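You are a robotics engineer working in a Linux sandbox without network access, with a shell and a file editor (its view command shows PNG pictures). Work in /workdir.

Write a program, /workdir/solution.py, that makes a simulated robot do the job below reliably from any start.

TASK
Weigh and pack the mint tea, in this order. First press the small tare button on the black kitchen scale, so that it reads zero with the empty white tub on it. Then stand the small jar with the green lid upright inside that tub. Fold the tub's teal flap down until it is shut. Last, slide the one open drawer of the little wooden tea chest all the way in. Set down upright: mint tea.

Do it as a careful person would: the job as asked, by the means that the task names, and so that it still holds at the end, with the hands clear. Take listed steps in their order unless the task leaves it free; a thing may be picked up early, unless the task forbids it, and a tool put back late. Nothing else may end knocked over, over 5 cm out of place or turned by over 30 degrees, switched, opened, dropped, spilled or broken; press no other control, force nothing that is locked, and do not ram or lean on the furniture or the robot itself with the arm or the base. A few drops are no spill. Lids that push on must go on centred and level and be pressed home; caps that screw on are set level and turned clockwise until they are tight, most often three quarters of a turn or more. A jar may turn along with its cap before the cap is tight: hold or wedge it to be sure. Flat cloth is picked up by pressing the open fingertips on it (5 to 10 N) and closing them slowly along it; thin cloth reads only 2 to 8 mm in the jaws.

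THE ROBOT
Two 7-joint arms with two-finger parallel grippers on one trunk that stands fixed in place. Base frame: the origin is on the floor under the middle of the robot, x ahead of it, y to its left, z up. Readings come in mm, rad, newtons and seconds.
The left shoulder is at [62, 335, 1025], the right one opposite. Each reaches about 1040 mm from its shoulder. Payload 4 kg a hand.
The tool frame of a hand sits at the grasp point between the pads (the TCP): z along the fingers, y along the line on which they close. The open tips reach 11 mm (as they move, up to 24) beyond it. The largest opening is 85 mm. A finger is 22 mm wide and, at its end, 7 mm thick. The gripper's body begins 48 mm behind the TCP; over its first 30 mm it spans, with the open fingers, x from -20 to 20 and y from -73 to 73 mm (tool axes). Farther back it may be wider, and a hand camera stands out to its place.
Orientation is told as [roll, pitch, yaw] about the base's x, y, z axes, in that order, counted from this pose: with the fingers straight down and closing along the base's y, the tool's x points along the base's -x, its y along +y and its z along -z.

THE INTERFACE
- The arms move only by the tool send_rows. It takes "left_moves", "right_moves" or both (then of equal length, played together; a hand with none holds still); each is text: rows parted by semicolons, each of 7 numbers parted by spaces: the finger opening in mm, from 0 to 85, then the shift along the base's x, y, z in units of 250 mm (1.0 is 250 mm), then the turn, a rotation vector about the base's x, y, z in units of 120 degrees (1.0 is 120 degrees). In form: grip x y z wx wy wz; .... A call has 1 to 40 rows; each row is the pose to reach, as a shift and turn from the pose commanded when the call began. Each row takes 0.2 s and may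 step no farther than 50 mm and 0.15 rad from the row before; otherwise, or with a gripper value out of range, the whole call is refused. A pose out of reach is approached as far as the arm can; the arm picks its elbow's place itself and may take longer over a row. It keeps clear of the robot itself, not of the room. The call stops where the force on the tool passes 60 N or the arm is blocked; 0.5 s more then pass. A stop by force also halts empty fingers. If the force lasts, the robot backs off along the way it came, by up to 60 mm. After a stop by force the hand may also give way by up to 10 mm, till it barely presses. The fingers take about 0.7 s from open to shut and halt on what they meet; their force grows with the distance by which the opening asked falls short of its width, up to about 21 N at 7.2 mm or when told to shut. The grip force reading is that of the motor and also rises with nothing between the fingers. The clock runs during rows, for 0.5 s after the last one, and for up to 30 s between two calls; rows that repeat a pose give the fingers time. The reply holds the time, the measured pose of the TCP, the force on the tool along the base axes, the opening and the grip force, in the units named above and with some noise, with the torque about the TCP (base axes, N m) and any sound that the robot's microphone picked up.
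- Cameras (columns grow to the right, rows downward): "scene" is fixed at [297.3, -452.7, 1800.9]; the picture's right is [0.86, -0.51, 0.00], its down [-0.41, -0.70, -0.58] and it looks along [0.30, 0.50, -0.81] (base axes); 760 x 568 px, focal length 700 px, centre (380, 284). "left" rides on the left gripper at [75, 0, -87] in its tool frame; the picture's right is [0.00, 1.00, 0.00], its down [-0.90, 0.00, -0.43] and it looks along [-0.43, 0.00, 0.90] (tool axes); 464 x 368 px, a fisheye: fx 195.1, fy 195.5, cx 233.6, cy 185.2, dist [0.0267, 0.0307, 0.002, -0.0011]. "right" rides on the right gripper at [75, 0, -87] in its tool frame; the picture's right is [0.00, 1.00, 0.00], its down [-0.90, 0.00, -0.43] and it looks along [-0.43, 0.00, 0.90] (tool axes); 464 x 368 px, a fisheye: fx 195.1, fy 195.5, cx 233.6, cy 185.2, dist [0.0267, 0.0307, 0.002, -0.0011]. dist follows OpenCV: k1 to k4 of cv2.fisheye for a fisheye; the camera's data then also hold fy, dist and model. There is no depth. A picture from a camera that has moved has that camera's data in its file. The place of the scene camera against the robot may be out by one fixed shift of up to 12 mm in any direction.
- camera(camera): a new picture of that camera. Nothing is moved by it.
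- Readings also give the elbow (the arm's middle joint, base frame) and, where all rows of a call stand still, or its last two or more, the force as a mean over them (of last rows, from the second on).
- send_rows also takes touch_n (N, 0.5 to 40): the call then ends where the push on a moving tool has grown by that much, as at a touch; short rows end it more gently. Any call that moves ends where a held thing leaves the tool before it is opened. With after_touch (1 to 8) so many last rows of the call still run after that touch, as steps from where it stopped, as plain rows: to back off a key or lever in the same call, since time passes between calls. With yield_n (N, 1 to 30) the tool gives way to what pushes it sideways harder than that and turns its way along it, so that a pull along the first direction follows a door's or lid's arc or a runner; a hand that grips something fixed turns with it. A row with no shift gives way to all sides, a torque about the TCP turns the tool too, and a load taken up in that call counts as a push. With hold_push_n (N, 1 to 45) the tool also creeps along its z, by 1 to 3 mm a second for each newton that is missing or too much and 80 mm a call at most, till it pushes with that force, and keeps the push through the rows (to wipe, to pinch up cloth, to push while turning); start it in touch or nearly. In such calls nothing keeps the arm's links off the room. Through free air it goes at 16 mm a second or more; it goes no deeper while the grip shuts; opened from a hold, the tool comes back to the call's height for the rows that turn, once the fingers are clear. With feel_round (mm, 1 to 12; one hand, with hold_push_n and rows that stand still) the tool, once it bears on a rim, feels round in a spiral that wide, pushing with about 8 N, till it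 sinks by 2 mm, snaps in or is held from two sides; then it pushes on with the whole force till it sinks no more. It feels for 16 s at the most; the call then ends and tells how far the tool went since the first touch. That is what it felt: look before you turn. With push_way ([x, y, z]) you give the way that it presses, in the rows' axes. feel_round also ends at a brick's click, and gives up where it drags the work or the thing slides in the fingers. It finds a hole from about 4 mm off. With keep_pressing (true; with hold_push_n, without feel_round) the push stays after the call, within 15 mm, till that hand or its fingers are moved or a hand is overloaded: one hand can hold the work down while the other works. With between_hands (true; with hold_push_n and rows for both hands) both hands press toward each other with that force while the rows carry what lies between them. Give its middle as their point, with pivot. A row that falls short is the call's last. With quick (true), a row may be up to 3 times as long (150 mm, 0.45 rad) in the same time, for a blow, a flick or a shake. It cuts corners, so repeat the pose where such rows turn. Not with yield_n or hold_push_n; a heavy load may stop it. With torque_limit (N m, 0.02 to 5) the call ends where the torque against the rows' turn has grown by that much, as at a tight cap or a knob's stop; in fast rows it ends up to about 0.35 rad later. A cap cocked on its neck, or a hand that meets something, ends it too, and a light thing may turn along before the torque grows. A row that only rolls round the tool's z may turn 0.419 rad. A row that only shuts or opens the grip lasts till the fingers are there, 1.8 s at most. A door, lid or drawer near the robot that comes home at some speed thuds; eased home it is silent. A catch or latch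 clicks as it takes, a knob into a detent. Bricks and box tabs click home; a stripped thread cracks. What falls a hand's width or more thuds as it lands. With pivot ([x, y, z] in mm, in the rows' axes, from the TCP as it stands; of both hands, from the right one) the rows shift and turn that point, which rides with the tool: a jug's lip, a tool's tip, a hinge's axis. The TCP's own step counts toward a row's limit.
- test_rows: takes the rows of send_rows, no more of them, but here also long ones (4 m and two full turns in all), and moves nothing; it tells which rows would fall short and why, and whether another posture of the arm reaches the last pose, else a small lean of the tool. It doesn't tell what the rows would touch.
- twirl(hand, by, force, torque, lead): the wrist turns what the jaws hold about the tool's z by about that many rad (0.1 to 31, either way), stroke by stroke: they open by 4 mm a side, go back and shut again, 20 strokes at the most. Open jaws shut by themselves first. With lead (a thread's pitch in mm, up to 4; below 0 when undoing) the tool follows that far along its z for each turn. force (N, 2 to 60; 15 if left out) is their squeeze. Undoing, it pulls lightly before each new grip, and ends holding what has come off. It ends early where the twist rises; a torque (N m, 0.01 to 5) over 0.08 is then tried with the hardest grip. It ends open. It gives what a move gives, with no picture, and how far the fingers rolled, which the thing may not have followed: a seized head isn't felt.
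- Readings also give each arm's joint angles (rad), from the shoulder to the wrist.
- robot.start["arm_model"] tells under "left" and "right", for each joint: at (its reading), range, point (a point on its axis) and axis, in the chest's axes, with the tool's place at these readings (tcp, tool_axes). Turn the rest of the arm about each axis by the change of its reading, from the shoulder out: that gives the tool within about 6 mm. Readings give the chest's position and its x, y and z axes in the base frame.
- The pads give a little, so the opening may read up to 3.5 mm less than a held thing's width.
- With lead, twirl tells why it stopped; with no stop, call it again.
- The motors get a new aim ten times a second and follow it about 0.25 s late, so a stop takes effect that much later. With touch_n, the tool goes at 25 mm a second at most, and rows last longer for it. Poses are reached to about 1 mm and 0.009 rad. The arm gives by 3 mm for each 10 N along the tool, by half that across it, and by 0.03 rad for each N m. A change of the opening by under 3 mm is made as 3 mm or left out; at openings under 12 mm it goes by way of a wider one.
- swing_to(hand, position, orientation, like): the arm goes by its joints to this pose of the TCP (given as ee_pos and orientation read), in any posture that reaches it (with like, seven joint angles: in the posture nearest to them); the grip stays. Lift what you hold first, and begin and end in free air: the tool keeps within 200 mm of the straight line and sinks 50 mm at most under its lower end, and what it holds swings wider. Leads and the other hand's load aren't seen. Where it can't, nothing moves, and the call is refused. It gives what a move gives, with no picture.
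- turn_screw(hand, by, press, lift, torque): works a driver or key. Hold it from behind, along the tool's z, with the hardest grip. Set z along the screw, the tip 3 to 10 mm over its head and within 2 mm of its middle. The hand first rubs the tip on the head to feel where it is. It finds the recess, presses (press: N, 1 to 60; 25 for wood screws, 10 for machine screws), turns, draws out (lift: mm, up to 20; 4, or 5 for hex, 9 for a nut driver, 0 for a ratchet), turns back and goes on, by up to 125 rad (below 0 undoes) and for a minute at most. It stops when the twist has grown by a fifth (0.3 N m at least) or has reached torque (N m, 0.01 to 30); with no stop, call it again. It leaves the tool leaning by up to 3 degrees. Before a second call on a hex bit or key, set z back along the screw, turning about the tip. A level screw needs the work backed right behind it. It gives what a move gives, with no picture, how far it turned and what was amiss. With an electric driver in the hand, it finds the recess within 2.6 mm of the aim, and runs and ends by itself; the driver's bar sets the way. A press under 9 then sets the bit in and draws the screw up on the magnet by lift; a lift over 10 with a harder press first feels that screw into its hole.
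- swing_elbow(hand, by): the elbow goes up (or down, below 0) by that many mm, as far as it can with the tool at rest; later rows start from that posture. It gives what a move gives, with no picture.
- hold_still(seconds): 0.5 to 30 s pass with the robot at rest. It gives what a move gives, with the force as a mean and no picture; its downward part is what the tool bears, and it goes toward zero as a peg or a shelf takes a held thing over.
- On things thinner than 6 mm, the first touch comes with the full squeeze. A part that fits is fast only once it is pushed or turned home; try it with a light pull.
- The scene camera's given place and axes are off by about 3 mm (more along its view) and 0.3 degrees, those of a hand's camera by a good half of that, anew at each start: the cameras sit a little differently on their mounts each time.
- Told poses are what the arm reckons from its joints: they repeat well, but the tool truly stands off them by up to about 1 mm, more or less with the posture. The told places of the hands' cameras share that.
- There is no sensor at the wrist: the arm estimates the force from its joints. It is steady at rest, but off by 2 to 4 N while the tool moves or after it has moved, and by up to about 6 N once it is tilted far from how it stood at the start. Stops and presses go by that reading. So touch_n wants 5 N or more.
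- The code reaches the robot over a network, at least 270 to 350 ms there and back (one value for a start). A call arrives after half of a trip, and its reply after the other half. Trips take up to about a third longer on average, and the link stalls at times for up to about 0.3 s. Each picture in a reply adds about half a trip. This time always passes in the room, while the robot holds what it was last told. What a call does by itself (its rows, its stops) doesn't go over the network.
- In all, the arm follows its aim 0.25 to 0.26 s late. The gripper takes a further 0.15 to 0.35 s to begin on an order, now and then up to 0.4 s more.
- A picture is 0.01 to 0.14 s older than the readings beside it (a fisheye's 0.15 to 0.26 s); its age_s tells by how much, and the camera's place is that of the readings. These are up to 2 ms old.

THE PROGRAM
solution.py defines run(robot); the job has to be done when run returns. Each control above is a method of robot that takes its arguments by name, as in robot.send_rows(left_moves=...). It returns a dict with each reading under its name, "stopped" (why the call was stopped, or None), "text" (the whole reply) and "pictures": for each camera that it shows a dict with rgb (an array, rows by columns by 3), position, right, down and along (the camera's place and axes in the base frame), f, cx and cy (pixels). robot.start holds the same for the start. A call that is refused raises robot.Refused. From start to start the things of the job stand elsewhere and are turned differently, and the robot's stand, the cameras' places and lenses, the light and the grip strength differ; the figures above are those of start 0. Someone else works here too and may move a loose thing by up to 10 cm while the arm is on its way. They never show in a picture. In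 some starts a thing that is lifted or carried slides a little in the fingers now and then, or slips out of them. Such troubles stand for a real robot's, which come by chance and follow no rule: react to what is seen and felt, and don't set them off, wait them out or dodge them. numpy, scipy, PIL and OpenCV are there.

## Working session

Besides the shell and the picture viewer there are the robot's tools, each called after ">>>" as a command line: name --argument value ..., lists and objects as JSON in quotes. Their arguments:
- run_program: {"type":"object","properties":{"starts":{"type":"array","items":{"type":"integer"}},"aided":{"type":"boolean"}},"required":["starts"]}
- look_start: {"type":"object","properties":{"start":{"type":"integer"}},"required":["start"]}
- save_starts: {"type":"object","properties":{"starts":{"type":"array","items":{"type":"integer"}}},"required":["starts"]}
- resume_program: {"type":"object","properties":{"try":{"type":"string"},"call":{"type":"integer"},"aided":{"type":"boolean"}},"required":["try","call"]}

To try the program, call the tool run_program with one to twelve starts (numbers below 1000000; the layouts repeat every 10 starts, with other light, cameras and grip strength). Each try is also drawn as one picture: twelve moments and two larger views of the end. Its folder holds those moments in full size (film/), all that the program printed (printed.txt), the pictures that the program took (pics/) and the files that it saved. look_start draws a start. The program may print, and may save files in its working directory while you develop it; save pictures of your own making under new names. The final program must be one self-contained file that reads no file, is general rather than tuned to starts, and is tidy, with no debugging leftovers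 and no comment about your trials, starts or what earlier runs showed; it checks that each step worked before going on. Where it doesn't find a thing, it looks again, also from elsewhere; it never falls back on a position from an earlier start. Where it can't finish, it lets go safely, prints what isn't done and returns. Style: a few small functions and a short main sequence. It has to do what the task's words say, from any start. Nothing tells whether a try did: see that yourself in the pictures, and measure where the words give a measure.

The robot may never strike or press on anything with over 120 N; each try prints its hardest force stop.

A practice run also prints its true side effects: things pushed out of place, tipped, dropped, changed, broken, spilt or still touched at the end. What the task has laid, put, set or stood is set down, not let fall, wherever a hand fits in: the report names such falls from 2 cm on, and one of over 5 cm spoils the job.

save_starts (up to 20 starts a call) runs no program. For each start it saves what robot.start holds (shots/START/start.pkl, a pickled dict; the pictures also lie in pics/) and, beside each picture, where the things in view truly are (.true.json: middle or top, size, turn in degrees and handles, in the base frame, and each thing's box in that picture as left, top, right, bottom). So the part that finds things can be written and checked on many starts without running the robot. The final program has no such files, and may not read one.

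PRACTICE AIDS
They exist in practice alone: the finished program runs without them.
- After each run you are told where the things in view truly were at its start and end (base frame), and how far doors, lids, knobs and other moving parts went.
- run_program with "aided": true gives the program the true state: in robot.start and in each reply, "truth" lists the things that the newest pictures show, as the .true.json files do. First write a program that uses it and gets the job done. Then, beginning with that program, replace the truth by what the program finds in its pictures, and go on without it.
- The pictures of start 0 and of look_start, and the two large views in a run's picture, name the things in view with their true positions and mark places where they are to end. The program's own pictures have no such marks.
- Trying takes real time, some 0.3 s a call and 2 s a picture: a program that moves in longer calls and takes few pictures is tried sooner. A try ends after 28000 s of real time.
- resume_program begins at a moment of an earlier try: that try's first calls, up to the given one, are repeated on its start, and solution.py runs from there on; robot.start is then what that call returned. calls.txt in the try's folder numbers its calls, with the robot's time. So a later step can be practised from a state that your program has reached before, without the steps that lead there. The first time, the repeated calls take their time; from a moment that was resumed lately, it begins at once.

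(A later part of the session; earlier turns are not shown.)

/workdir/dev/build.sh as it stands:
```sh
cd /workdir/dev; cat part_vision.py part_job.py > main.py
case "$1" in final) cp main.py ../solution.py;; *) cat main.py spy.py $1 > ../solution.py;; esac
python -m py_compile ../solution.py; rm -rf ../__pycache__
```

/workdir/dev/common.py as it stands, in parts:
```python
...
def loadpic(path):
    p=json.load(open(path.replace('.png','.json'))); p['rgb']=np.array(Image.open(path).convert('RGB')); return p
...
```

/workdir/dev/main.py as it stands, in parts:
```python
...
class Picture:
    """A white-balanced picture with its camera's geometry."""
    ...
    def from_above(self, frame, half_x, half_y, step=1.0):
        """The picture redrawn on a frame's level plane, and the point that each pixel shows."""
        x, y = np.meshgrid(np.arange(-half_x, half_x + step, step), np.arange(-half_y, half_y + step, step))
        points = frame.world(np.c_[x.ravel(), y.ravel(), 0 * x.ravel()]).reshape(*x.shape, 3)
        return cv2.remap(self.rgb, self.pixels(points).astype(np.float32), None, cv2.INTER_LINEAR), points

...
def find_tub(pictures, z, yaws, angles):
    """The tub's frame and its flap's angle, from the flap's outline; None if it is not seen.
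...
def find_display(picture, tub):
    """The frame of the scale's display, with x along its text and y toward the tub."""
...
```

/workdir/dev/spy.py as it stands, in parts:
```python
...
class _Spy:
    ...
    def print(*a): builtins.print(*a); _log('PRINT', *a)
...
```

```bash
cd /workdir; cat dev/part_job.py
```

```text
# ---------------------------------------------------------------- the arms


class Pose(namedtuple("Pose", "at heading tilt")):
    """A hand's pose: its fingers lean from straight down by tilt, toward heading."""

    @property
    def rotation(self):
        return turn("xyz", [180, -self.tilt, self.heading])

    def moved(self, by):
        return self._replace(at=self.at + by)

    def level(self, z):
        return self.moved((z - self.at[2]) * UP)

    def with_tip(self, tip):
        """The pose that has this point of the tool where this pose has its TCP."""
        return self.moved(-self.rotation.apply(tip))


class Arm:
    def __init__(self, robot, side):
        self.robot, self.side, self.sign = robot, side, 1 if side == "left" else -1
        self.shoulder = np.add(robot.start["arm_model"][side]["point"][1], robot.start["chest position"])
        self.grip = WIDE
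        self.clicked = False
        # Headings run on without wrapping, from how the wrist is wound, so that no turn meets its stop.
        at, wound = np.array(robot.start[f"{side}_ee_pos"]), np.degrees(robot.start[f"{side}_joint angles"][6])
        self.pose = Pose(at, bearing(at - self.shoulder) - self.sign * wound, 0)
        self.read(robot.start)

    def read(self, reply):
        self.rotation = Rotation.from_euler("xyz", reply[f"{self.side}_orientation"]) * turn("y", 180)
        self.gap = reply[f"{self.side}_finger_gap"]
        self.force = np.array(reply[f"{self.side}_wrist_force"])
        self.clicked |= "click" in reply["text"]
        _, pitch, yaw = self.rotation.as_euler("xyz", degrees=True)
        heading = self.pose.heading + wrap(yaw - self.pose.heading)
        self.pose = Pose(np.array(reply[f"{self.side}_ee_pos"]), heading, -pitch)

    def wrist(self, pose):
        return pose.at - pose.rotation.apply([0, 0, WRIST]) - self.shoulder

    def reaches(self, pose):
        return np.linalg.norm(self.wrist(pose)) <= REACH

    def within_reach(self, pose):
        """The pose, drawn level toward the shoulder as far as is needed."""
        wrist = self.wrist(pose)
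        allowed = np.sqrt(max(REACH**2 - wrist[2]**2, 0))
        return pose.moved(wrist * [1, 1, 0] * min(allowed / np.linalg.norm(wrist[:2]) - 1, 0))

    def up_to(self, z):
        """Poses that go straight to a height, then face forward, since the wrist cannot lean backward."""
        above = self.pose.level(z)
        return above, above._replace(heading=np.clip(above.heading, -80, 80))

    def way(self, poses, step):
        """Poses at most a step apart, from the first of these through the others."""
        way = []
        for a, b in zip(poses, poses[1:]):
            turned = abs(b.heading - a.heading) + abs(b.tilt - a.tilt)
            count = int(np.ceil(max(1, np.linalg.norm(b.at - a.at) / step, turned / 4.2)))
            way += [Pose(*(p + (q - p) * (k + 1) / count for p, q in zip(a, b))) for k in range(count)]
        return [self.within_reach(pose) for pose in way]

    def send(self, *poses, step, grip=None, **options):
        """Move through the poses in rows of this length; tells whether the arm was stopped short."""
        self.grip = self.grip if grip is None else grip
        way = self.way([self.pose, *poses], step)
        for part in (way[first:first + 40] for first in range(0, len(way), 40)):
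            rows = [[self.grip, *(pose.at - self.pose.at) / 250,
                     *(pose.rotation * self.rotation.inv()).as_rotvec(degrees=True) / 120] for pose in part]
            text = "; ".join(" ".join(f"{value:.5f}" for value in row) for row in rows)
            reply = self.robot.send_rows(**{f"{self.side}_moves": text}, **options)
            self.read(reply)
            if reply["stopped"] or apart(self.pose.at, part[-1].at) > 20:
                return True
        return False

    def move(self, *poses, step=30, grip=None):
        """Move through free air."""
        if self.send(*poses, step=step, grip=grip):
            raise Failed(f"the {self.side} arm was stopped on its way")

    def feel(self, pose, force=6, step=2):
        """Move slowly till the hand touches something; tells whether it did."""
        return self.send(pose, step=step, touch_n=force)

    def press(self, pose, most):
        """Press down near a pose, harder and harder till there is a click; tells whether there was one."""
        self.clicked = False
        if self.feel(pose.moved(-20 * UP)):
            for _ in range(25):
                if self.clicked or self.force[2] > most:
                    break
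                self.send(self.pose.moved(-2 * UP), step=1)
        return self.clicked

        self.send(self.pose, step=1, grip=opening)

    def wait(self, seconds):
        self.read(self.robot.hold_still(seconds=seconds))

    def look(self):
        return photo(self.robot, self.side)


# ---------------------------------------------------------------- keeping clear


@lru_cache
def hand_points(gap):
    """Points all over the hand at this opening, in the tool's frame."""
    tip, pad = np.sqrt(57.5**2 - (gap / 2 - 5.5)**2) - 33, gap / 2
    finger = [((-11, 11), (pad, pad + 7), (tip - 22, tip)),
              ((-11, 11), (pad, pad + 13), (tip - 38, tip - 22)),
              ((-19.5, 19.5), (pad + 2, pad + 14), (tip - 51, tip - 39)),
              ((-13.5, 13.5), (pad + 14, pad + 31), (tip - 57, tip - 43))]
    other_finger = [(x, np.negative(y), z) for x, y, z in finger]
    body = [((-20, 20), (-68, 68), (-90, -48)), ((-42, 42), (-42, 42), (-200, -80)),
            ((-66, -40), (-26, 26), (-127, -83))]
    cameras = [((55, 100), (-22, 22), (-120, -78)), ((40, 88), (-46, 46), (-180, -135))]
    return np.array([point for box in finger + other_finger + body + cameras
                     for point in product(*(np.linspace(a, b, min(6, 2 + int(abs(b - a) / 7))) for a, b in box))])


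def clearance(points, boxes):
    """The least distance of the points from the boxes (frame, low corner, high corner); below 0 inside."""
    least = np.inf
    for frame, low, high in boxes:
        local = frame.local(points)
        outside = np.maximum(low - local, local - high)
        least = min(least, np.min(np.linalg.norm(np.maximum(outside, 0), axis=1) + np.minimum(outside.max(1), 0)))
    return least


def tub_boxes(tub, flap_open=True):
    walls = [((-55, -42.5, 0), (-52, 42.5, 60)), ((52, -42.5, 0), (55, 42.5, 60)),
             ((-55, -42.5, 0), (55, -39.5, 60)), ((-55, 39.5, 0), (55, 42.5, 60))]
    flap = [((-56, 43, 60), (56, 55, 95)), ((-56, 51, 90), (56, 65, 130)), ((-56, 60, 125), (56, 73, 160))]
    return [(tub, *box) for box in (walls + flap if flap_open else [((-56, -55, 0), (56, 45, 65))])]


def chest_boxes(chest, knobs):
    boxes = [((-10, -158, 0), (190, 158, 185))]
    for colour, out in knobs.items():
        y, z = KNOBS[colour]
        if out > 10:
            boxes += [((-out - 9, y - 9, 0), (0, y + 9, z + 9)), ((-out + 10, y - 49, 0), (0, y + 49, z + 50))]
    return [(chest, *box) for box in boxes]


def clutter_boxes(picture, worktop):
    """Room for the coloured jars and cups that stand about."""
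    return [(Frame(blob.middle, 0), (-28, -28, -60), (28, 28, 35)) for colour in ("orange", "purple", "yellow")
            for blob in picture.blobs(colour, worktop + 60, 35, 110) if apart(blob.middle, picture.eye) < 300]


def swept(way, gap):
    """The points that the hand passes on a way, and those that a jar in it passes."""
    ring = turn("z", np.arange(0, 360, 20)).apply([JAR_WIDTH / 2, 0, 0])
    jar = np.vstack([ring - depth * UP for depth in (15, 35, JAR_HEIGHT + 2)])
    return (np.vstack([pose.at + pose.rotation.apply(hand_points(gap)) for pose in way]),
            np.vstack([pose.at + jar for pose in way]))


def plan_hold(arm, points, tilt, gap, boxes, enough):
    """The best pose at this tilt to take or leave the jar at one of the points, as (score, clearance, pose)."""
    plans = [(-np.inf, -np.inf, None)]
    for (rank, at), heading in product(enumerate(points), range(-120, 121, 10)):
        pose = Pose(at, heading, tilt)
        if arm.reaches(pose.moved(25 * UP)):
            hand, _ = swept([pose] + arm.way([pose, pose.moved(100 * UP)], 20), gap)
            room = clearance(hand, boxes)
            plans.append((20 * min(room / enough, 1) - abs(heading) / 30 - 2 * rank, room, pose))
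    return max(plans, key=lambda plan: plan[0])


def plan_carry(arm, take, leave, tub, boxes):
    """Poses that bring the jar from over one pose to over another: as low as can be, round the flap or over it."""
    round_flap = tub.world([[-90, 145, 0], [-140, 85, 0], [-125, 0, 0]])
    lowest = tub.origin[2] + 135
    plans = []
    for rise, count in product((0, 30, 60, 90, 120), range(4)):
        bends = [take._replace(at=point) for point in round_flap[3 - count:]]
        poses = [pose.level(lowest + rise) for pose in (take, *bends, leave)]
        way = [pose for pose in arm.way([take, *poses, leave], 15) if pose.at[2] > lowest - 1]
        room = clearance(np.vstack(swept(way, JAR_WIDTH)), boxes)
        plans.append((min(room, 13) - rise / 25 - count / 4, poses))
    return max(plans, key=lambda plan: plan[0])[1]


def plan_transfer(arms, lid, goals, boxes):
    """The arm and the poses to take the jar with its lid at one point and leave it at a goal, or None.

    Both poses have the same tilt, so that the jar stays upright. A deep, upright grip is preferred.
    """
    plans = []
    for arm, tilt, depth in product(arms, range(20, 50, 5), (-2, 3)):
        take, take_room, take_pose = plan_hold(arm, [lid - depth * UP], tilt, READY, boxes, 18)
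        if take_room > 4:
            leave, leave_room, leave_pose = plan_hold(arm, goals - depth * UP, tilt, LOOSE, boxes, 7)
            if leave_room > -1:
                plans.append((take + leave + depth / 2 - tilt / 8, arm, take_pose, leave_pose))
    return max(plans, key=lambda plan: plan[0])[1:] if plans else None


def plan_push(arms, points, headings, tilts, boxes):
    """The arm, heading and tilt with which shut fingertips best reach all these points."""
    hand = hand_points(0)
    hand = hand[hand[:, 2] < -20]
    plans = []
    for arm, (rank, heading), tilt in product(arms, enumerate(headings), tilts):
        poses = [Pose(point, wrap(heading), tilt).with_tip(FINGERTIP) for point in points]
        if all(arm.reaches(pose.moved(10 * UP)) for pose in poses) and abs(poses[0].heading) <= 120:
            room = min(clearance(pose.at + pose.rotation.apply(hand), boxes) for pose in poses)
            far = apart(points[0], arm.shoulder)
            plans.append((min(room, 20) - tilt / 5 - rank / 2 - far / 200, arm, poses[0].heading, tilt))
    if not plans:
        raise Failed("it is out of reach")
    return max(plans, key=lambda plan: plan[0])[1:]


# ---------------------------------------------------------------- the job


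class Job:
    """The two arms, where the things were last seen, and the steps. Each step may be tried anew."""

    def __init__(self, robot):
        self.robot = robot
        self.arms = self.left, self.right = Arm(robot, "left"), Arm(robot, "right")
        self.high = min(arm.pose.at[2] for arm in self.arms)
        self.tub = self.flap = self.display = self.chest = self.knobs = self.jar = self.taken_at = None

    @property
    def worktop(self):
        return self.tub.origin[2] - SCALE_HEIGHT

    def boxes(self):
        scale = (self.display, (-85, -24, -SCALE_HEIGHT), (85, 196, 0))
        return tub_boxes(self.tub) + chest_boxes(self.chest, self.knobs) + [scale]

    def in_tub(self, point):
        return np.all(abs(self.tub.local(point)[:2]) < [50, 38])

    def tub_goals(self):
        """Where the lid's top may end: in the tub's middle, or a little toward the hinge."""
        return self.tub.world([[0, y, TUB_FLOOR + JAR_HEIGHT] for y in (0, 6)])

    def standing_at(self, point):
        """Where the lid's top is when the jar stands at this spot: in the tub, on the scale or on the worktop."""
        on_scale = np.all(abs(self.display.local(point)[:2] - [0, 86]) < [85, 110])
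        base = SCALE_HEIGHT + TUB_FLOOR if self.in_tub(point) else SCALE_HEIGHT if on_scale else 0
        return np.array([*point[:2], self.worktop + base + JAR_HEIGHT])

    # Getting about and looking

    def rest(self, arm):
        pose = Pose(np.array([380, 520 if arm is self.left else -350, self.high]), 0, 25)
        if np.linalg.norm(arm.pose.at - pose.at) > 20:
            arm.move(*arm.up_to(self.high), pose)

    def travel(self, arm, pose, grip=None):
        """Go up, over everything and down to a pose, with the other arm out of the way."""
        self.rest(self.right if arm is self.left else self.left)
        arm.move(arm.pose.level(self.high), pose.level(self.high), pose, grip=grip)

    def look_down(self, at):
        """A picture from above a point, or from as near as an arm gets."""
        arm = self.right if apart(at, self.right.shoulder) < 880 else self.left
        self.travel(arm, Pose(at, bearing(at - arm.shoulder) / 2, 32).level(self.high))
        if arm.gap < WIDE - 5:
            arm.set_grip(WIDE)
        return arm.look()

    def overviews(self):
        """Sets of pictures of the whole worktop, each set from other places."""
        for left_y, right_y, heading in ((400, -150, 20), (170, -380, 15), (560, 80, 5)):
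            places = [(self.left, left_y), (self.right, right_y)]
            for arm, y in sorted(places, key=lambda place: -place[0].sign * place[1]):
                arm.move(*arm.up_to(self.high), Pose(np.array([440, y, self.high]), -arm.sign * heading, 42))
            yield [self.right.look(), self.left.look(), photo(self.robot, "scene")]

    def tub_views(self):
        """Pictures from above, each from another place, in which the tub is found anew."""
        for offset in TUB_VIEWS:
            picture = self.look_down(self.tub.origin + offset)
            found = find_tub([picture], self.tub.origin[2], [self.tub.yaw], (FLAP_OPEN, 50, 0))
            if found:
                self.tub, self.flap = found
                self.display = find_display(picture, self.tub) or self.display
                yield picture
        raise Failed("the tub on the scale is not to be seen")

    def green_spots(self, pictures):
        """Green patches of the jar's size, nearest to the work first."""
        work = (self.tub.origin + self.chest.origin) / 2 if self.jar is None else self.jar
        spots = [blob.middle for picture in pictures for blob in picture.blobs("green", self.worktop + 45, 32, 80)]
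        return sorted((spot for spot in spots if apart(spot, work) < 550), key=lambda spot: apart(spot, work))

    def jar_spots(self):
        """Places to look for the jar: where it was, then wherever something green shows."""
        if self.jar is not None:
            yield self.jar
        for pictures in self.overviews():
            spots = self.green_spots(pictures)
            yield from [spot for k, spot in enumerate(spots) if all(apart(spot, s) > 70 for s in spots[:k])][:2]

    def see_jar(self):
        """Find the standing jar from above; gives the boxes of what stands round it."""
        for spot in self.jar_spots():
            picture = self.look_down(spot)
            lid = find_lid(picture, self.standing_at(spot), 160)
            if lid is not None:
                self.jar = self.standing_at(lid)
                self.note_chest([picture])
                return self.boxes() + clutter_boxes(picture, self.worktop)
        raise Failed("no upright jar is to be seen")

    def note_chest(self, pictures):
        """Take the chest's place from pictures that show its open drawer or all its knobs; tells whether they do."""
        found = find_chest(pictures, self.worktop)
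        if found and (len(found[1]) == len(KNOBS) or max(found[1].values()) > 2 * DRAWER_SHUT):
            self.chest, self.knobs = found
            return True
        return False

    def see_chest(self):
        """Find the chest anew from close by; gives the colour of the knob that stands out most."""
        for side, heading in ((20, -15), (100, -30), (-60, 0)):
            self.travel(self.left, Pose(self.chest.world([-200, side, 140]), self.chest.yaw + heading, 52), grip=WIDE)
            if self.note_chest([self.left.look()]):
                return max(self.knobs, key=self.knobs.get)
        raise Failed("the chest's knobs are not to be seen")

    # Handling the jar

    def take_jar(self, arm, pose):
        """Grip the jar, looking again on the way down in case it has been moved."""
        self.travel(arm, pose.moved(70 * UP), grip=READY)
        lid = find_lid(arm.look(), self.jar, 15)
        if lid is None:
            raise Failed("the jar is not where it was")
        pose = pose._replace(at=np.array([*lid[:2], pose.at[2]]))
        arm.move(pose.moved(35 * UP), step=12)
        if arm.feel(pose, force=8, step=5) or find_lid(arm.look(), self.standing_at(lid), 8) is None:
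            raise Failed("the jar is not between the fingers")
        self.taken_at = arm, pose
        arm.set_grip(0)
        self.check_hold(arm)

    def check_hold(self, arm):
        if arm.gap < JAR_WIDTH - 4:
            arm.wait(1)
        if arm.gap < 2 * LID_RADIUS - 6:
            self.jar, self.taken_at = arm.pose.at, None
            raise Failed("the jar is not in the fingers")

    def carry(self, arm, *poses):
        stopped = arm.send(*poses, step=20)
        self.check_hold(arm)
        if stopped:
            raise Failed("the arm was stopped with the jar in hand")

    def lower_jar(self, arm, pose):
        """Feel the jar down to a pose; tells whether it came to stand at about that height."""
        touched = arm.feel(pose.moved(25 * UP), step=5) or arm.feel(pose.moved(-12 * UP))
        self.check_hold(arm)
        return touched and arm.pose.at[2] < pose.at[2] + 25

    def let_go(self, arm):
        self.jar, self.taken_at = arm.pose.at, None
        arm.set_grip(LOOSE)
        arm.move(arm.pose.moved(60 * UP), step=12)

    def stand_jar(self, arm, pose):
        """Carry the held jar to a pose on the worktop and leave it standing there."""
        self.carry(arm, *plan_carry(arm, arm.pose, pose, self.tub, self.boxes()), pose.moved(40 * UP))
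        self.lower_jar(arm, pose)
        self.let_go(arm)

    def put_back(self):
        """Stand a jar that is still in the hand where it was taken from."""
        if self.taken_at:
            self.stand_jar(*self.taken_at)

    def bring_nearer(self, boxes):
        """Stand the jar on a free spot between the things, from where a hand can get it into the tub."""
        corner = self.display.origin
        spots = [self.standing_at(corner + a * (self.jar - corner) + b * (self.chest.origin - corner))
                 for a, b in product(np.arange(0.1, 0.9, 0.1), repeat=2) if a + b < 1]
        spots.sort(key=lambda spot: apart(spot, corner) / 3 - min(clearance([spot - 40 * UP], boxes), 110))
        for spot in spots[:4]:
            plan = plan_transfer(self.arms, self.jar, spot[None], boxes)
            if plan and plan_transfer(self.arms, spot, self.tub_goals(), boxes):
                arm, take, leave = plan
                self.take_jar(arm, take)
                return self.stand_jar(arm, leave)
        raise Failed("neither hand can get at the jar")

    def into_tub(self, arm, take, leave, boxes):
        """Take the jar to the tub, aim by what the hand's camera shows there, and stand it inside."""
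        way = plan_carry(arm, take, leave, self.tub, boxes)
        self.take_jar(arm, take)
        self.carry(arm, *way)
        picture = arm.look()
        found = find_tub([picture], self.tub.origin[2], [self.tub.yaw], [self.flap])
        if not found or apart(found[0].origin, self.tub.origin) > 15:
            raise Failed("the tub is not where it was")
        lid = find_lid(picture, arm.pose.at, 25)
        aim = found[0].origin - self.tub.origin - (0 if lid is None else lid - arm.pose.at)
        leave = leave.moved(aim * [1, 1, 0])
        self.carry(arm, leave.moved(68 * UP))
        if not self.lower_jar(arm, leave):
            raise Failed("the jar did not get down to the tub's floor")
        self.let_go(arm)

    # The steps

    def survey(self):
        for pictures in self.overviews():
            found = find_tub(pictures, USUAL_WORKTOP, range(0, 360, 60), [FLAP_OPEN])
            if found:
                self.tub, self.high = found[0], found[0].origin[2] + HEADROOM
                above = self.look_down(self.tub.origin + TUB_VIEWS[0])
                found = find_tub([above, *pictures[:2]], self.tub.origin[2], [self.tub.yaw], [FLAP_OPEN])
            if found:
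                self.tub, self.high = found[0], found[0].origin[2] + HEADROOM
                if self.note_chest([above, *pictures]):
                    self.jar = next(iter(self.green_spots([above, *pictures])), None)
                    return
        raise Failed("the tub or the chest is not to be seen")

    def tare(self):
        self.display = None
        next(picture for picture in self.tub_views() if self.display)
        button = self.display.world([BUTTON_FROM_DISPLAY, 0, BUTTON_HEIGHT])
        arm, *lean = plan_push(self.arms, [button], (20, 0, 40, -20, 60), range(25, 50, 5), self.boxes())
        self.travel(arm, Pose(button + 70 * UP, *lean).with_tip(LOWER_EDGE), grip=WIDE)
        picture = arm.look()
        self.display = find_display(picture, self.tub)
        seen = self.display and find_button(picture, self.display)
        if seen is None or apart(seen, button) > 15:
            raise Failed("the tare button is not where it was")
        top = Pose(seen, *lean).with_tip(LOWER_EDGE)
        arm.move(top.moved(22 * UP), step=12, grip=0)
        if arm.press(top, most=25):  # the touch tells the heights more closely than the pictures did
            felt = (arm.pose.at[2] + BUTTON_TRAVEL - top.at[2]) * UP
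            self.tub, self.chest = (Frame(origin + felt, yaw) for origin, yaw in (self.tub, self.chest))
            self.display = find_display(picture, self.tub) or self.display
        arm.move(arm.pose.moved(72 * UP))
        for _ in range(2):
            arm.wait(1.5)
            if reads_zero(arm.look(), self.display):
                return
        raise Failed("the scale does not read zero")

    def pack_jar(self):
        for _ in range(3):
            lid = find_lid(next(self.tub_views()), self.tub_goals()[0], 45)
            if lid is not None and self.in_tub(lid):
                return
            boxes = self.see_jar()
            if self.in_tub(self.jar):
                return
            plan = plan_transfer(self.arms, self.jar, self.tub_goals(), boxes)
            if plan:
                self.into_tub(*plan, boxes)
            else:
                self.bring_nearer(boxes)
        raise Failed("the jar does not stand in the tub")

    def shut_flap(self):
        def behind(angle):
            return flap_points(self.tub, angle, [0, 84 if angle < 60 else 88, 9])

        next(self.tub_views())
        start = behind(self.flap + 3) + turn("z", self.tub.yaw).apply([0, 22 * (self.flap > 80), 0])
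        start[2] = max(start[2], behind(min(self.flap + 3, 90))[2])
        sweep = [start] + [behind(angle) for angle in np.arange(min(self.flap, 100), 12, -6)]
        seat = flap_points(self.tub, 0, [0, 83, 1.5])
        headings = [self.tub.yaw + along - side * np.cos(np.radians(along))
                    for side in (0, 15, -15, 30, -30) for along in (0, 180)]
        arm, *lean = plan_push(self.arms, [start + 30 * UP, seat], headings, (50, 55),
                               chest_boxes(self.chest, self.knobs))
        sweep = [Pose(point, *lean).with_tip(FINGERTIP) for point in sweep]
        seat = Pose(seat, *lean).with_tip(LOWER_EDGE)
        self.travel(arm, sweep[0].moved(35 * UP), grip=0)
        arm.move(*sweep, seat.moved(16 * UP), step=8)
        caught = arm.press(seat, most=42) or abs(arm.pose.at[2] - seat.at[2]) < 4
        arm.move(arm.pose.moved(60 * UP), step=15)
        next(self.tub_views())
        if self.flap > 20 or not caught:
            raise Failed("the flap has not caught")

    def push_drawer(self, colour, force):
        """Push a drawer by its knob till it is felt to stop; tells whether it is seen to be shut."""
        def knob(out):
            return self.chest.world([-out - KNOB_FACE, *KNOBS[colour]])

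        out = self.knobs[colour]
        headings = self.chest.yaw + np.array([0, -15, 15, -30, 30])
        arm, *lean = plan_push(self.arms, [knob(out + 25), knob(out / 2), knob(0)], headings, (50, 55, 60),
                               tub_boxes(self.tub, flap_open=False) + chest_boxes(self.chest, {}))
        start, near, home, back = (Pose(knob(x), *lean).with_tip(UPPER_EDGE) for x in (out + 25, 10, -8, 35))
        self.travel(arm, start, grip=0)
        arm.feel(near, force=20, step=5)
        arm.feel(home, force, step=0.8)
        arm.move(back, step=10)
        arm.move(Pose(knob(100) + 70 * UP, *lean))
        found = find_chest([arm.look()], self.worktop)
        return found and found[1].get(colour, np.inf) < DRAWER_SHUT

    def shut_drawer(self):
        for force in (6, 10, 15):
            colour = self.see_chest()
            if self.knobs[colour] < DRAWER_SHUT or self.push_drawer(colour, force):
                return
        raise Failed("the drawer still stands out")

    def withdraw(self):
        for arm in sorted(self.arms, key=lambda arm: arm.pose.at[2]):
            self.rest(arm)

    def attempt(self, step, tries):
        for _ in range(tries):
            try:
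                self.put_back()
                step()
                return True
            except (Failed, self.robot.Refused) as trouble:
                print(f"{step.__name__}: {trouble}")
        return False


def run(robot):
    job = Job(robot)
    steps = [("find the things", job.survey, 2), ("tare the scale", job.tare, 4),
             ("stand the jar in the tub", job.pack_jar, 6), ("shut the flap", job.shut_flap, 3),
             ("shut the drawer", job.shut_drawer, 2)]
    while steps and job.attempt(*steps[0][1:]):
        steps.pop(0)
    job.attempt(job.withdraw, 3)
    print("Not done: " + ", ".join(step[0] for step in steps) if steps else "All done.")
```

```bash
cd /workdir/dev; for f in spy.py x_fl.py x_step.py x_slip.py flsum.py lg.sh common.py mont.py; do echo "#### $f"; cat $f; done
```

```text
#### spy.py


# ======== development only: logs every call
import time as _time
_run = run
class _Spy:
    def __init__(s, robot): s._r, s.start, s.Refused, s.n, s.pics = robot, robot.start, robot.Refused, 0, 0
    def __getattr__(s, name):
        def call(**kw):
            import sys
            f = sys._getframe(1); chain = []
            while f and f.f_code.co_name not in ('attempt', 'run'): chain.append(f.f_code.co_name); f = f.f_back
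            r = (_hook(s, name, kw, chain) if '_hook' in globals() else None) or getattr(s._r, name)(**kw); s.n += 1
            side = 'left' if 'left_moves' in kw or kw.get('camera') == 'left' else 'right'
            extra = [l.replace('the force on the tool','f')[:130] for l in r['text'].split('\n') if l.startswith(('heard', 'stopped', 'row')) or 'short' in l]
            T = {t['name'].split()[-1]: t for t in r.get('truth', []) if 'top' not in t and t['name'].startswith(('mint', 'dummy'))}
            tr = ' '.join(f"{k}:{[int(x) for x in t['centre']]}{t.get('now', t.get('tilt'))}" for k, t in T.items()) if name == 'camera' else ''
            if name == 'camera':
                s.pics += 1; _log(s.n, 'PIC', s.pics, kw['camera'], '<'.join(c for c in chain if c not in ('photo', 'look', 'call')), tr); return r
            h = Rotation.from_euler('xyz', r[side + '_orientation']) * turn('y', 180); e = h.as_euler('xyz', degrees=True)
            _log(s.n, r['time'], '<'.join(c for c in chain if c not in ('send', 'call')), side[0], r[side + '_ee_pos'], f'h{e[2]:.0f} t{-e[1]:.0f}', 'F', r[side + '_wrist_force'], 'g', r[side + '_finger_gap'], extra or '', tr, 'q', [round(q, 1) for q in r[side + '_joint angles']])
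            return r
        return call
def _log(*a): open('log.txt', 'a').write(' '.join(str(x) for x in a).replace(', ', ',') + '\n')
def run(robot):
    global print
    import builtins
    def print(*a): builtins.print(*a); _log('PRINT', *a)
    _run(_Spy(robot))
#### x_fl.py

def _run(robot):
    job = Job(robot); job.survey(); self = job
    def behind(angle):
        return flap_points(self.tub, angle, [0, 84 if angle < 60 else 88, 9])
    next(self.tub_views())
    start = behind(self.flap + 3) + turn("z", self.tub.yaw).apply([0, 22 * (self.flap > 80), 0])
    start[2] = max(start[2], behind(min(self.flap + 3, 90))[2])
    sweep = [start] + [behind(angle) for angle in np.arange(min(self.flap, 100), 12, -6)]
    seat = flap_points(self.tub, 0, [0, LEVER, 1.5])
    arm, *lean = plan_push(self.arms, [start + 30 * UP, seat], [self.tub.yaw], (50, 55), chest_boxes(self.chest, self.knobs))
    sweep = [Pose(point, *lean).with_tip(FINGERTIP) for point in sweep]
    seat = Pose(seat, HEADING, TILT).with_tip((-11, 0, hand_points(GAP)[:, 2].max()))
    self.travel(arm, sweep[0].moved(35 * UP), grip=0)
    arm.move(*sweep, step=8)
    arm.move(seat.moved(30 * UP), grip=GAP); arm.move(seat.moved(16 * UP))
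    def shut_flap():
        arm.press(seat, most=42)
        arm.send(arm.pose.moved(60 * UP), step=15)
    shut_flap()
    robot.camera(camera='scene')
LEVER, HEADING, TILT, GAP = 83, 0, 26, 0
#### x_step.py

def _run(robot):
    robot.send_rows(left_moves='0 0 0 -0.004 0 0 0; 0 0 0 -0.008 0 0 0')
#### x_slip.py

_slips = [0]
def _hook(spy, name, kw, chain):
    if name != 'send_rows' or 'carry' not in chain or _slips[0] >= 1: return None
    key = [k for k in kw if k.endswith('_moves')][0]; rows = kw[key].split(';')
    if len(rows) < 8: return None
    _slips[0] += 1
    share = (abs(hash(tuple(spy.start['left_ee_pos']))) % 100) / 100
    n = max(2, int(len(rows) * share))
    r = spy._r.send_rows(**{key: ';'.join(rows[:n])})
    _log('PRINT', 'INJECT', share, r[key[:-6] + '_ee_pos'])
    spy._r.send_rows(**{key: '62 0 0 0 0 0 0'})
    r = spy._r.send_rows(**{key: '0 0 0 0 0 0 0'})
    r['stopped'] = 'the held thing left the tool'
    return r
#### flsum.py
import glob,re,sys
from common import layout
for d in sorted(glob.glob(f'/workdir/runs/{sys.argv[1]}_*'),key=lambda d:int(d.split('start')[-1])):
    A=open(d+'/log.txt').read().split('\n'); L=[l for l in A if 'press<shut_flap' in l]; s=int(d.split('start')[-1])
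    F=[eval(re.search(r'F (\[[^]]*\])',l).group(1))[2] for l in L]
    t=[re.search(r'tub:(\[[^]]*\])',l) for l in A if 'PIC' in l and 'tub:' in l][-1]
    print(s,re.search(r' ([lr]) \[',L[0]).group(1),len(L),F[-2:],'STOP' if '60 N' in ''.join(L) else '',[int(x) for x in (eval(t.group(1))-layout(s)['tub'])[:2]],end=' | ')
#### lg.sh
# lg.sh RUNDIRPREFIX from to
for d in /workdir/runs/$1*; do awk -v a=$2 -v b=$3 '($1+0>=a && $1+0<=b) || ($1=="PRINT" && on){print; on=1; next} {on=0}' $d/log.txt | sed "s/scale:[^]]*]0//; s/drawer:[^]]*]115.0//; s/  */ /g; s/stopped in row \([0-9]*\) ([a-z]* hand): the force on the tool change/touch\1/; s/move<travel/tr/; s/<pack_jar//; s/<<genexpr>//; s/stopped in row \([0-9]*\) ([a-z]* hand): f changed by as much[^]]*/touch\1/" | cut -c1-${4:-170}; done
#### common.py
import numpy as np, pickle, json, cv2
from PIL import Image
def load(s): return pickle.load(open(f'/workdir/shots/{s}/start.pkl','rb'))
def truth(s):
    out={}
    for c in ('scene','left','right'):
        for t in json.load(open(f'/workdir/shots/{s}/pics/000_{c}.true.json'))['things']:
            if 'top' in t: continue
            out.setdefault(t['name'].replace('kitchen scale tare ','').replace('kitchen ','').replace('dummy keeper ','').replace('mint tea ',''),t)
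    return out
def proj(p,P):
    P=np.atleast_2d(P)-np.array(p['position']); q=P@np.array([p['right'],p['down'],p['along']]).T
    if 'dist' in p:
        r=np.hypot(q[:,0],q[:,1]); t=np.arctan2(r,q[:,2]); k=p['dist']
        td=t*(1+k[0]*t**2+k[1]*t**4+k[2]*t**6+k[3]*t**8); s=td/np.maximum(r,1e-9)
        return np.c_[p['cx']+p['f']*s*q[:,0],p['cy']+p['fy']*s*q[:,1]]
    return np.c_[p['cx']+p['f']*q[:,0]/q[:,2],p['cy']+p['f']*q[:,1]/q[:,2]]
def rays(p,uv):
    uv=np.atleast_2d(np.array(uv,float))
    x=(uv[:,0]-p['cx'])/p['f']; y=(uv[:,1]-p['cy'])/p.get('fy',p['f'])
    if 'dist' in p:
        td=np.hypot(x,y); t=td.copy(); k=p['dist']
        for _ in range(30): t=td/(1+k[0]*t**2+k[1]*t**4+k[2]*t**6+k[3]*t**8)
        s=np.sin(t)/np.maximum(td,1e-9); d=np.c_[x*s,y*s,np.cos(t)]
    else:
        d=np.c_[x,y,np.ones(len(x))]; d/=np.linalg.norm(d,axis=1)[:,None]
    return d@np.array([p['right'],p['down'],p['along']])
def onplane(p,uv,val,ax=2):
    d=rays(p,uv); o=np.array(p['position']); return o+d*((val-o[ax])/d[:,ax])[:,None]
def ortho(p,o,u,v,w,h,res=1.0):
    """picture resampled on the plane o + a*u + b*v"""
    a,b=np.meshgrid(np.arange(0,w,res),np.arange(0,h,res))
    P=np.array(o)+a.reshape(-1,1)*np.array(u)+b.reshape(-1,1)*np.array(v)
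    uv=proj(p,P).astype(np.float32).reshape(*a.shape,2)
    return cv2.remap(p['rgb'],uv[...,0],uv[...,1],cv2.INTER_CUBIC)
def loadpic(path):
    p=json.load(open(path.replace('.png','.json'))); p['rgb']=np.array(Image.open(path).convert('RGB')); return p
def grid(ims,n):
    h=max(i.shape[0] for i in ims); w=max(i.shape[1] for i in ims)
    out=np.zeros((h*((len(ims)+n-1)//n),w*n,3),np.uint8)
    for k,i in enumerate(ims): out[(k//n)*h:(k//n)*h+i.shape[0],(k%n)*w:(k%n)*w+i.shape[1]]=i
    return out
import glob,os
def short(n): return n.replace('kitchen scale tare ','').replace('kitchen ','').replace('dummy keeper ','').replace('mint tea ','')
def pictruth(path):
    f=path.replace('.png','.true.json')
    return {short(t['name']):t for t in json.load(open(f))['things'] if 'top' not in t} if os.path.exists(f) else {}
def layout(s):
    T=truth(s%10); b=np.array(T['button']['handles'][0],float)
    return dict(button=b,tub=b+[104,55,-3],jar=np.array(T['jar']['centre'],float)+[0,0,26],knob=np.array(T['drawer']['handles'][0],float))
def runpics(run):
    for d in sorted(glob.glob(f'/workdir/runs/{run}_start*')):
        yield int(d.split('start')[-1]),sorted(glob.glob(d+'/pics/*.png'))
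def balanced(rgb):
    px=rgb.reshape(-1,3)[::7].astype(float); v=px.max(1)
    g=px[(v>np.percentile(v,55))&(v<250)&(np.ptp(px,axis=1)<.3*v)]
    return (rgb*(.7/np.median(g,0))).astype(np.float32)
#### mont.py
import sys,glob
from common import *
d=sys.argv[1]; n=int(sys.argv[2]); ims=[]
for a in sys.argv[3:]:
    f=glob.glob(f'/workdir/runs/{d}*/pics/{int(a):03d}_*.png')[0]
    im=np.array(Image.open(f).convert('RGB'))
    if im.shape[1]>464: im=cv2.resize(im,(464,347),interpolation=cv2.INTER_AREA)
    cv2.putText(im,a,(4,16),0,.55,(255,255,0),1); ims.append(im)
Image.fromarray(grid(ims,n)).save('/workdir/view/a.png')
```

```bash
cd /workdir; ls runs/017_start106 runs/017_start106/pics | head -80; head -40 runs/017_start106/printed.txt | cut -c1-250
```

```text
runs/017_start106:
calls.txt
film
film.png
log.txt
pics
printed.txt
solution.py

runs/017_start106/pics:
000_left.json
000_left.png
000_right.json
000_right.png
000_scene.json
000_scene.png
007_right.json
007_right.png
008_left.json
008_left.png
009_scene.json
009_scene.png
013_right.json
013_right.png
015_right.json
015_right.png
017_right.json
017_right.png
020_right.json
020_right.png
026_right.json
026_right.png
030_right.json
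030_right.png
033_right.json
033_right.png
036_right.json
036_right.png
039_right.json
039_right.png
044_right.json
044_right.png
054_right.json
054_right.png
056_right.json
056_right.png
075_right.json
075_right.png
079_left.json
079_left.png
087_left.json
087_left.png
tare: it is out of reach
All done.
```

```bash
cd /workdir/dev; bash build.sh; bash lg.sh 017_start106 1 27 200; python mont.py 017_start106 3 7 8 9 13 15 17
```

```text
1 8.7 move<overviews<survey l [408.3,281.3,1227.1] h-44 t25 F [-3.4,-2.3,-0.5] g 85.2 q [0.2,-0.1,0.3,1.5,-0.3,1.5,0.8]
2 11.5 move<overviews<survey l [440.6,400.1,1227.3] h-20 t42 F [-4.5,-0.4,-0.1] g 85.2 q [0.1,-0.3,0.6,1.7,-0.4,1.1,0.9]
3 20.4 move<overviews<survey r [385.0,-174.2,1227.0] h46 t23 F [0.1,-0.3,-0.2] g 85.2 q [0.3,-0.1,0.0,1.5,-0.2,1.4,0.5]
4 23.4 move<overviews<survey r [440.0,-149.6,1227.3] h20 t42 F [0.5,-0.6,0.3] g 85.2 q [0.2,-0.2,-0.2,1.7,0.0,0.9,-0.1]
5 PIC 1 right overviews<survey 
6 PIC 2 left overviews<survey 
7 PIC 3 scene overviews<survey 
8 28.4 move<rest<travel<look_down<survey l [379.8,519.6,1213.3] h0 t25 F [-2.4,-0.3,0.0] g 85.2 q [-0.0,-0.1,0.6,1.5,-0.2,1.4,0.7]
9 31.7 tr<look_down<survey r [727.2,-216.1,1213.4] h5 t32 F [1.0,-1.2,-0.6] g 85.2 q [0.1,0.5,-0.1,0.8,0.1,1.3,-0.1]
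10 PIC 4 right look_down<survey 
11 33.8 tr<look_down<tub_views<tare r [730.7,-219.4,1205.1] h5 t32 F [0.4,-1.1,0.7] g 85.2 q [0.1,0.5,-0.1,0.8,0.1,1.3,-0.1]
12 PIC 5 right look_down<tub_views<tare 
PRINT tare: it is out of reach
13 35.8 tr<look_down<tub_views<tare r [730.7,-220.4,1204.3] h5 t32 F [0.4,-0.2,1.7] g 85.2 q [0.1,0.5,-0.1,0.8,0.1,1.3,-0.1]
14 PIC 6 right look_down<tub_views<tare 
15 39.8 tr<tare r [695.4,-235.2,1054.6] h20 t25 F [1.7,-1.2,1.0] g 85.2 q [-0.0,0.5,-0.2,1.2,0.0,1.0,0.2]
16 PIC 7 right tare 
17 42.2 move<tare r [696.2,-234.2,1005.3] h20 t25 F [1.3,-1.5,0.8] g 0.0 q [-0.0,0.6,-0.2,1.3,0.0,0.8,0.2]
18 45.9 feel<press<tare r [696.3,-234.0,985.3] h20 t25 F [0.9,-1.5,4.0] g 0.0 ['heard: click',"touch14] q [-0.0,0.6,-0.2,1.4,0.0,0.8,0.2]
19 47.4 move<tare r [695.8,-233.6,1056.7] h20 t25 F [1.3,-0.8,-0.1] g 0.0 q [-0.0,0.5,-0.2,1.2,0.0,1.0,0.2]
20 49.7 wait<tare r [695.9,-234.1,1056.5] h20 t25 F [0.6,-1.3,-0.1] g 0.0 q [-0.0,0.5,-0.2,1.2,0.0,1.0,0.2]
21 PIC 8 right tare 
22 53.5 tr<look_down<tub_views r [731.1,-220.7,1204.8] h5 t32 F [0.6,-1.4,-0.4] g 0.0 q [0.1,0.5,-0.1,0.8,0.1,1.3,-0.1]
23 55.0 set_grip<look_down<tub_views r [730.9,-220.6,1205.0] h4 t32 F [1.6,-0.1,0.6] g 85.2 q [0.1,0.5,-0.1,0.8,0.1,1.3,-0.1]
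24 PIC 9 right look_down<tub_views 
25 59.4 tr<look_down<see_jar r [567.4,127.1,1203.7] h21 t32 F [0.6,-1.8,1.7] g 85.2 q [0.8,0.6,-0.1,0.7,0.3,1.4,-0.5]
26 PIC 10 right look_down<see_jar 
27 64.5 tr<take_jar<into_tub r [566.2,130.0,1064.7] h0 t30 F [0.8,-1.6,0.1] g 68.0 q [0.9,0.7,0.0,1.0,0.4,1.2,-1.0]
```

View /workdir/view/a.png

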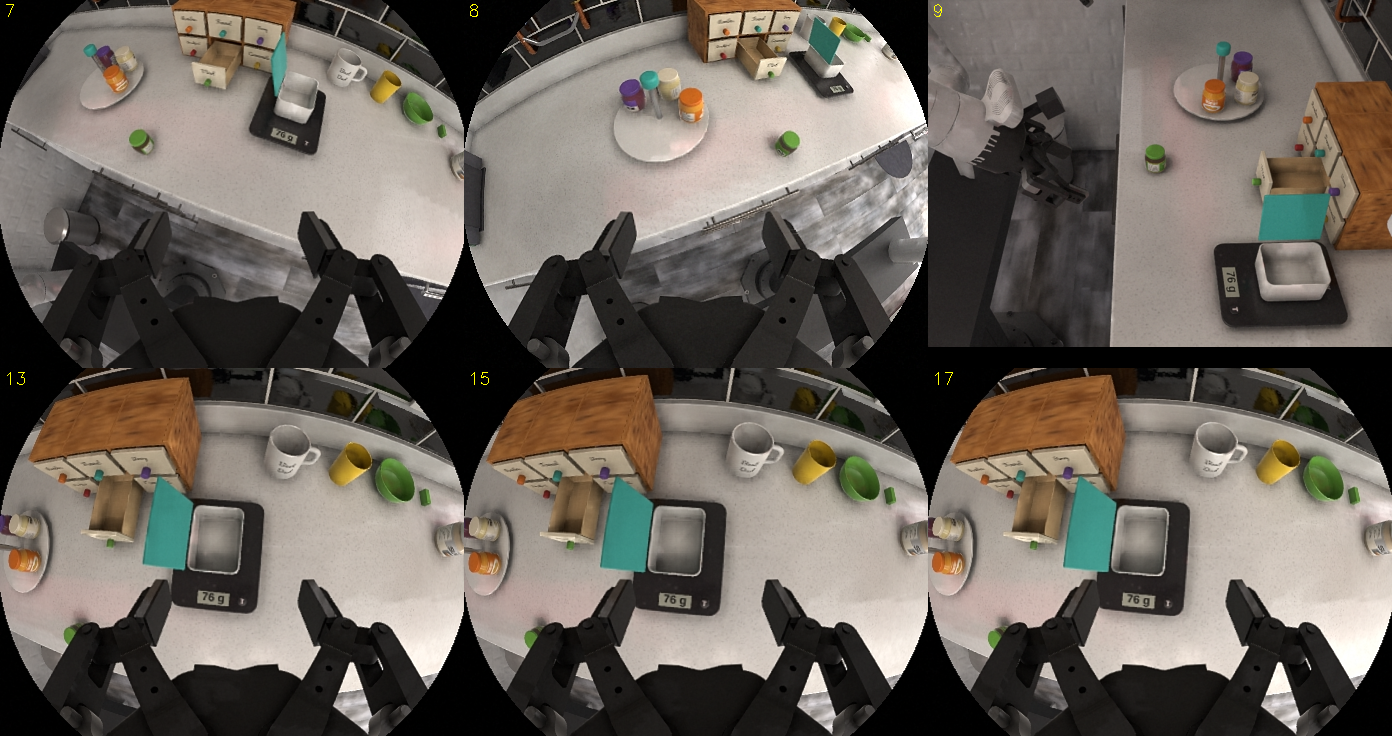

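```bash
cd /workdir/dev; cat > t1.py <<'E'
from common import *
import main as M
for n in (13,15,17):
    p=M.Picture(loadpic(f'/workdir/runs/017_start106/pics/{n:03d}_right.png'))
    for z in (954,955,958):
        tub,a=M.find_tub([p],z,[0],(105,))
        d=M.find_display(p,tub)
        print(n,z,tub,a,d)
        view,_=p.from_above(tub,200,200)
        light=cv2.GaussianBlur(view[...,1],(0,0),1)
        for level in (0.35,0.28,0.45):
            for contour in cv2.findContours((light > level).astype(np.uint8), cv2.RETR_LIST, cv2.CHAIN_APPROX_NONE)[0]:
                box = cv2.boxPoints(cv2.minAreaRect(contour))
                short, long = sorted(np.diff(box[:3], axis=0), key=np.linalg.norm)
                if abs(np.linalg.norm(long) - 60) < 7 and abs(np.linalg.norm(short) - 24) < 6:
                    print('   ',level,box.mean(0)-200,np.linalg.norm(long),np.linalg.norm(short),cv2.contourArea(contour)/np.linalg.norm(long)/np.linalg.norm(short))
E
python t1.py
```

```text
13 954 Frame(origin=array([ 800.69528905, -180.18821792,  954.        ]), yaw=np.float64(-0.1468709174110927)) 105.68664398598821 Frame(origin=array([982.26828311, -79.72815723, 954.        ]), yaw=np.float64(32.65267055597758))
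    0.35 [181.31488 100.92517] 61.82866 28.52341 0.4867983
    0.35 [-105.     0.5] 61.0 24.0 0.9603825
    0.28 [-105.     0.5] 61.0 26.0 0.9596469
    0.45 [-105.00001       0.49998474] 59.0 22.0 0.548151
13 955 Frame(origin=array([ 800.62172419, -180.42317195,  955.        ]), yaw=np.float64(-0.06175803223223397)) 105.52471915666206 Frame(origin=array([981.98542114, -80.07862407, 955.        ]), yaw=np.float64(32.7939510436955))
    0.35 [181.25543 100.53998] 62.37289 28.561354 0.48976842
    0.35 [-104.5    1. ] 60.0 25.0 0.92800003
    0.28 [-104.5    1. ] 62.0 25.0 0.97548383
    0.45 [-105.    1.] 58.0 22.0 0.54388714
13 958 Frame(origin=array([ 800.35922859, -181.12079981,  958.        ]), yaw=np.float64(0.18939903342393904)) 105.01145906544572 Frame(origin=array([980.93091666, -80.71124463, 958.        ]), yaw=np.float64(33.04513099753527))
    0.35 [180.90262  99.8121 ] 63.755505 28.806362 0.48977324
    0.35 [-104.    2.] 60.0 24.0 0.9618056
    0.28 [-104.           1.4999847] 61.0 26.0 0.93032783
    0.45 [-104.00001      1.9999847] 58.0 22.0 0.5278213
15 954 Frame(origin=array([ 800.48092403, -180.34801937,  954.        ]), yaw=np.float64(-0.04017133455622002)) 105.72083811844743 Frame(origin=array([983.20768875, -78.2709994 , 954.        ]), yaw=np.float64(36.593900015541436))
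    0.35 [182.65515 102.20511] 61.00772 29.053272 0.38364458
    0.35 [-105.00001       0.99998474] 60.0 24.0 0.98368055
    0.28 [-105.    1.] 62.0 26.0 0.9388958
    0.45 [-105.    1.] 58.0 22.0 0.5560345
15 955 Frame(origin=array([ 800.41970099, -180.59101054,  955.        ]), yaw=np.float64(0.04119128533287153)) 105.53532866433517 Frame(origin=array([982.82347534, -78.51533076, 955.        ]), yaw=np.float64(36.67529315300865))
    0.35 [182.47711 101.94452] 61.604427 28.84751 0.3907977
    0.35 [-105.    1.] 60.0 24.0 0.9600694
    0.28 [-104.5           0.99998474] 62.0 25.0 0.9758064
    0.45 [-105.     1.5] 59.0 22.0 0.53775036
15 958 Frame(origin=array([ 800.26311393, -181.32633351,  958.        ]), yaw=np.float64(0.30767900380055835)) 104.98384994851924 Frame(origin=array([981.69553127, -79.40605542, 958.        ]), yaw=np.float64(36.94178850087087))
    0.35 [181.97711 100.94452] 62.406864 29.44422 0.39156008
    0.35 [-104.    2.] 60.0 24.0 0.9604166
    0.28 [-104.     2.5] 61.0 26.0 0.9211854
    0.45 [-104.           1.9999847] 58.0 22.0 0.54427904
17 954 Frame(origin=array([ 800.5949175 , -180.43171225,  954.        ]), yaw=np.float64(-0.05725168229739097)) 105.8073893585247 Frame(origin=array([ 695.59596151, -179.32680883,  954.        ]), yaw=np.float64(-90.05725168229739))
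    0.35 [-105.00001       0.99998474] 60.0 24.0 0.99375004
    0.28 [-105.    1.] 62.0 26.0 0.94168735
    0.45 [-105.    1.] 58.0 22.0 0.5623041
17 955 Frame(origin=array([ 800.55934223, -180.68741091,  955.        ]), yaw=np.float64(0.0627429019390604)) 105.62358129191688 Frame(origin=array([ 695.55776258, -179.30239416,  955.        ]), yaw=np.float64(270.06274290193903))
    0.35 [-105.     1.5] 61.0 24.0 0.9583333
    0.28 [-105.     1.5] 61.0 26.0 0.9577554
    0.45 [-105.     1.5] 59.0 22.0 0.55238825
17 958 Frame(origin=array([ 800.41590264, -181.44382083,  958.        ]), yaw=np.float64(0.3547887869123656)) 105.08243181441776 Frame(origin=array([ 696.40551213, -180.08784724,  958.        ]), yaw=np.float64(270.35478878691237))
    0.35 [-104.    2.] 60.0 24.0 0.95902777
    0.28 [-104.     2.5] 61.0 26.0 0.93442625
    0.45 [-104.00001      1.9999847] 58.0 22.0 0.5466301
```

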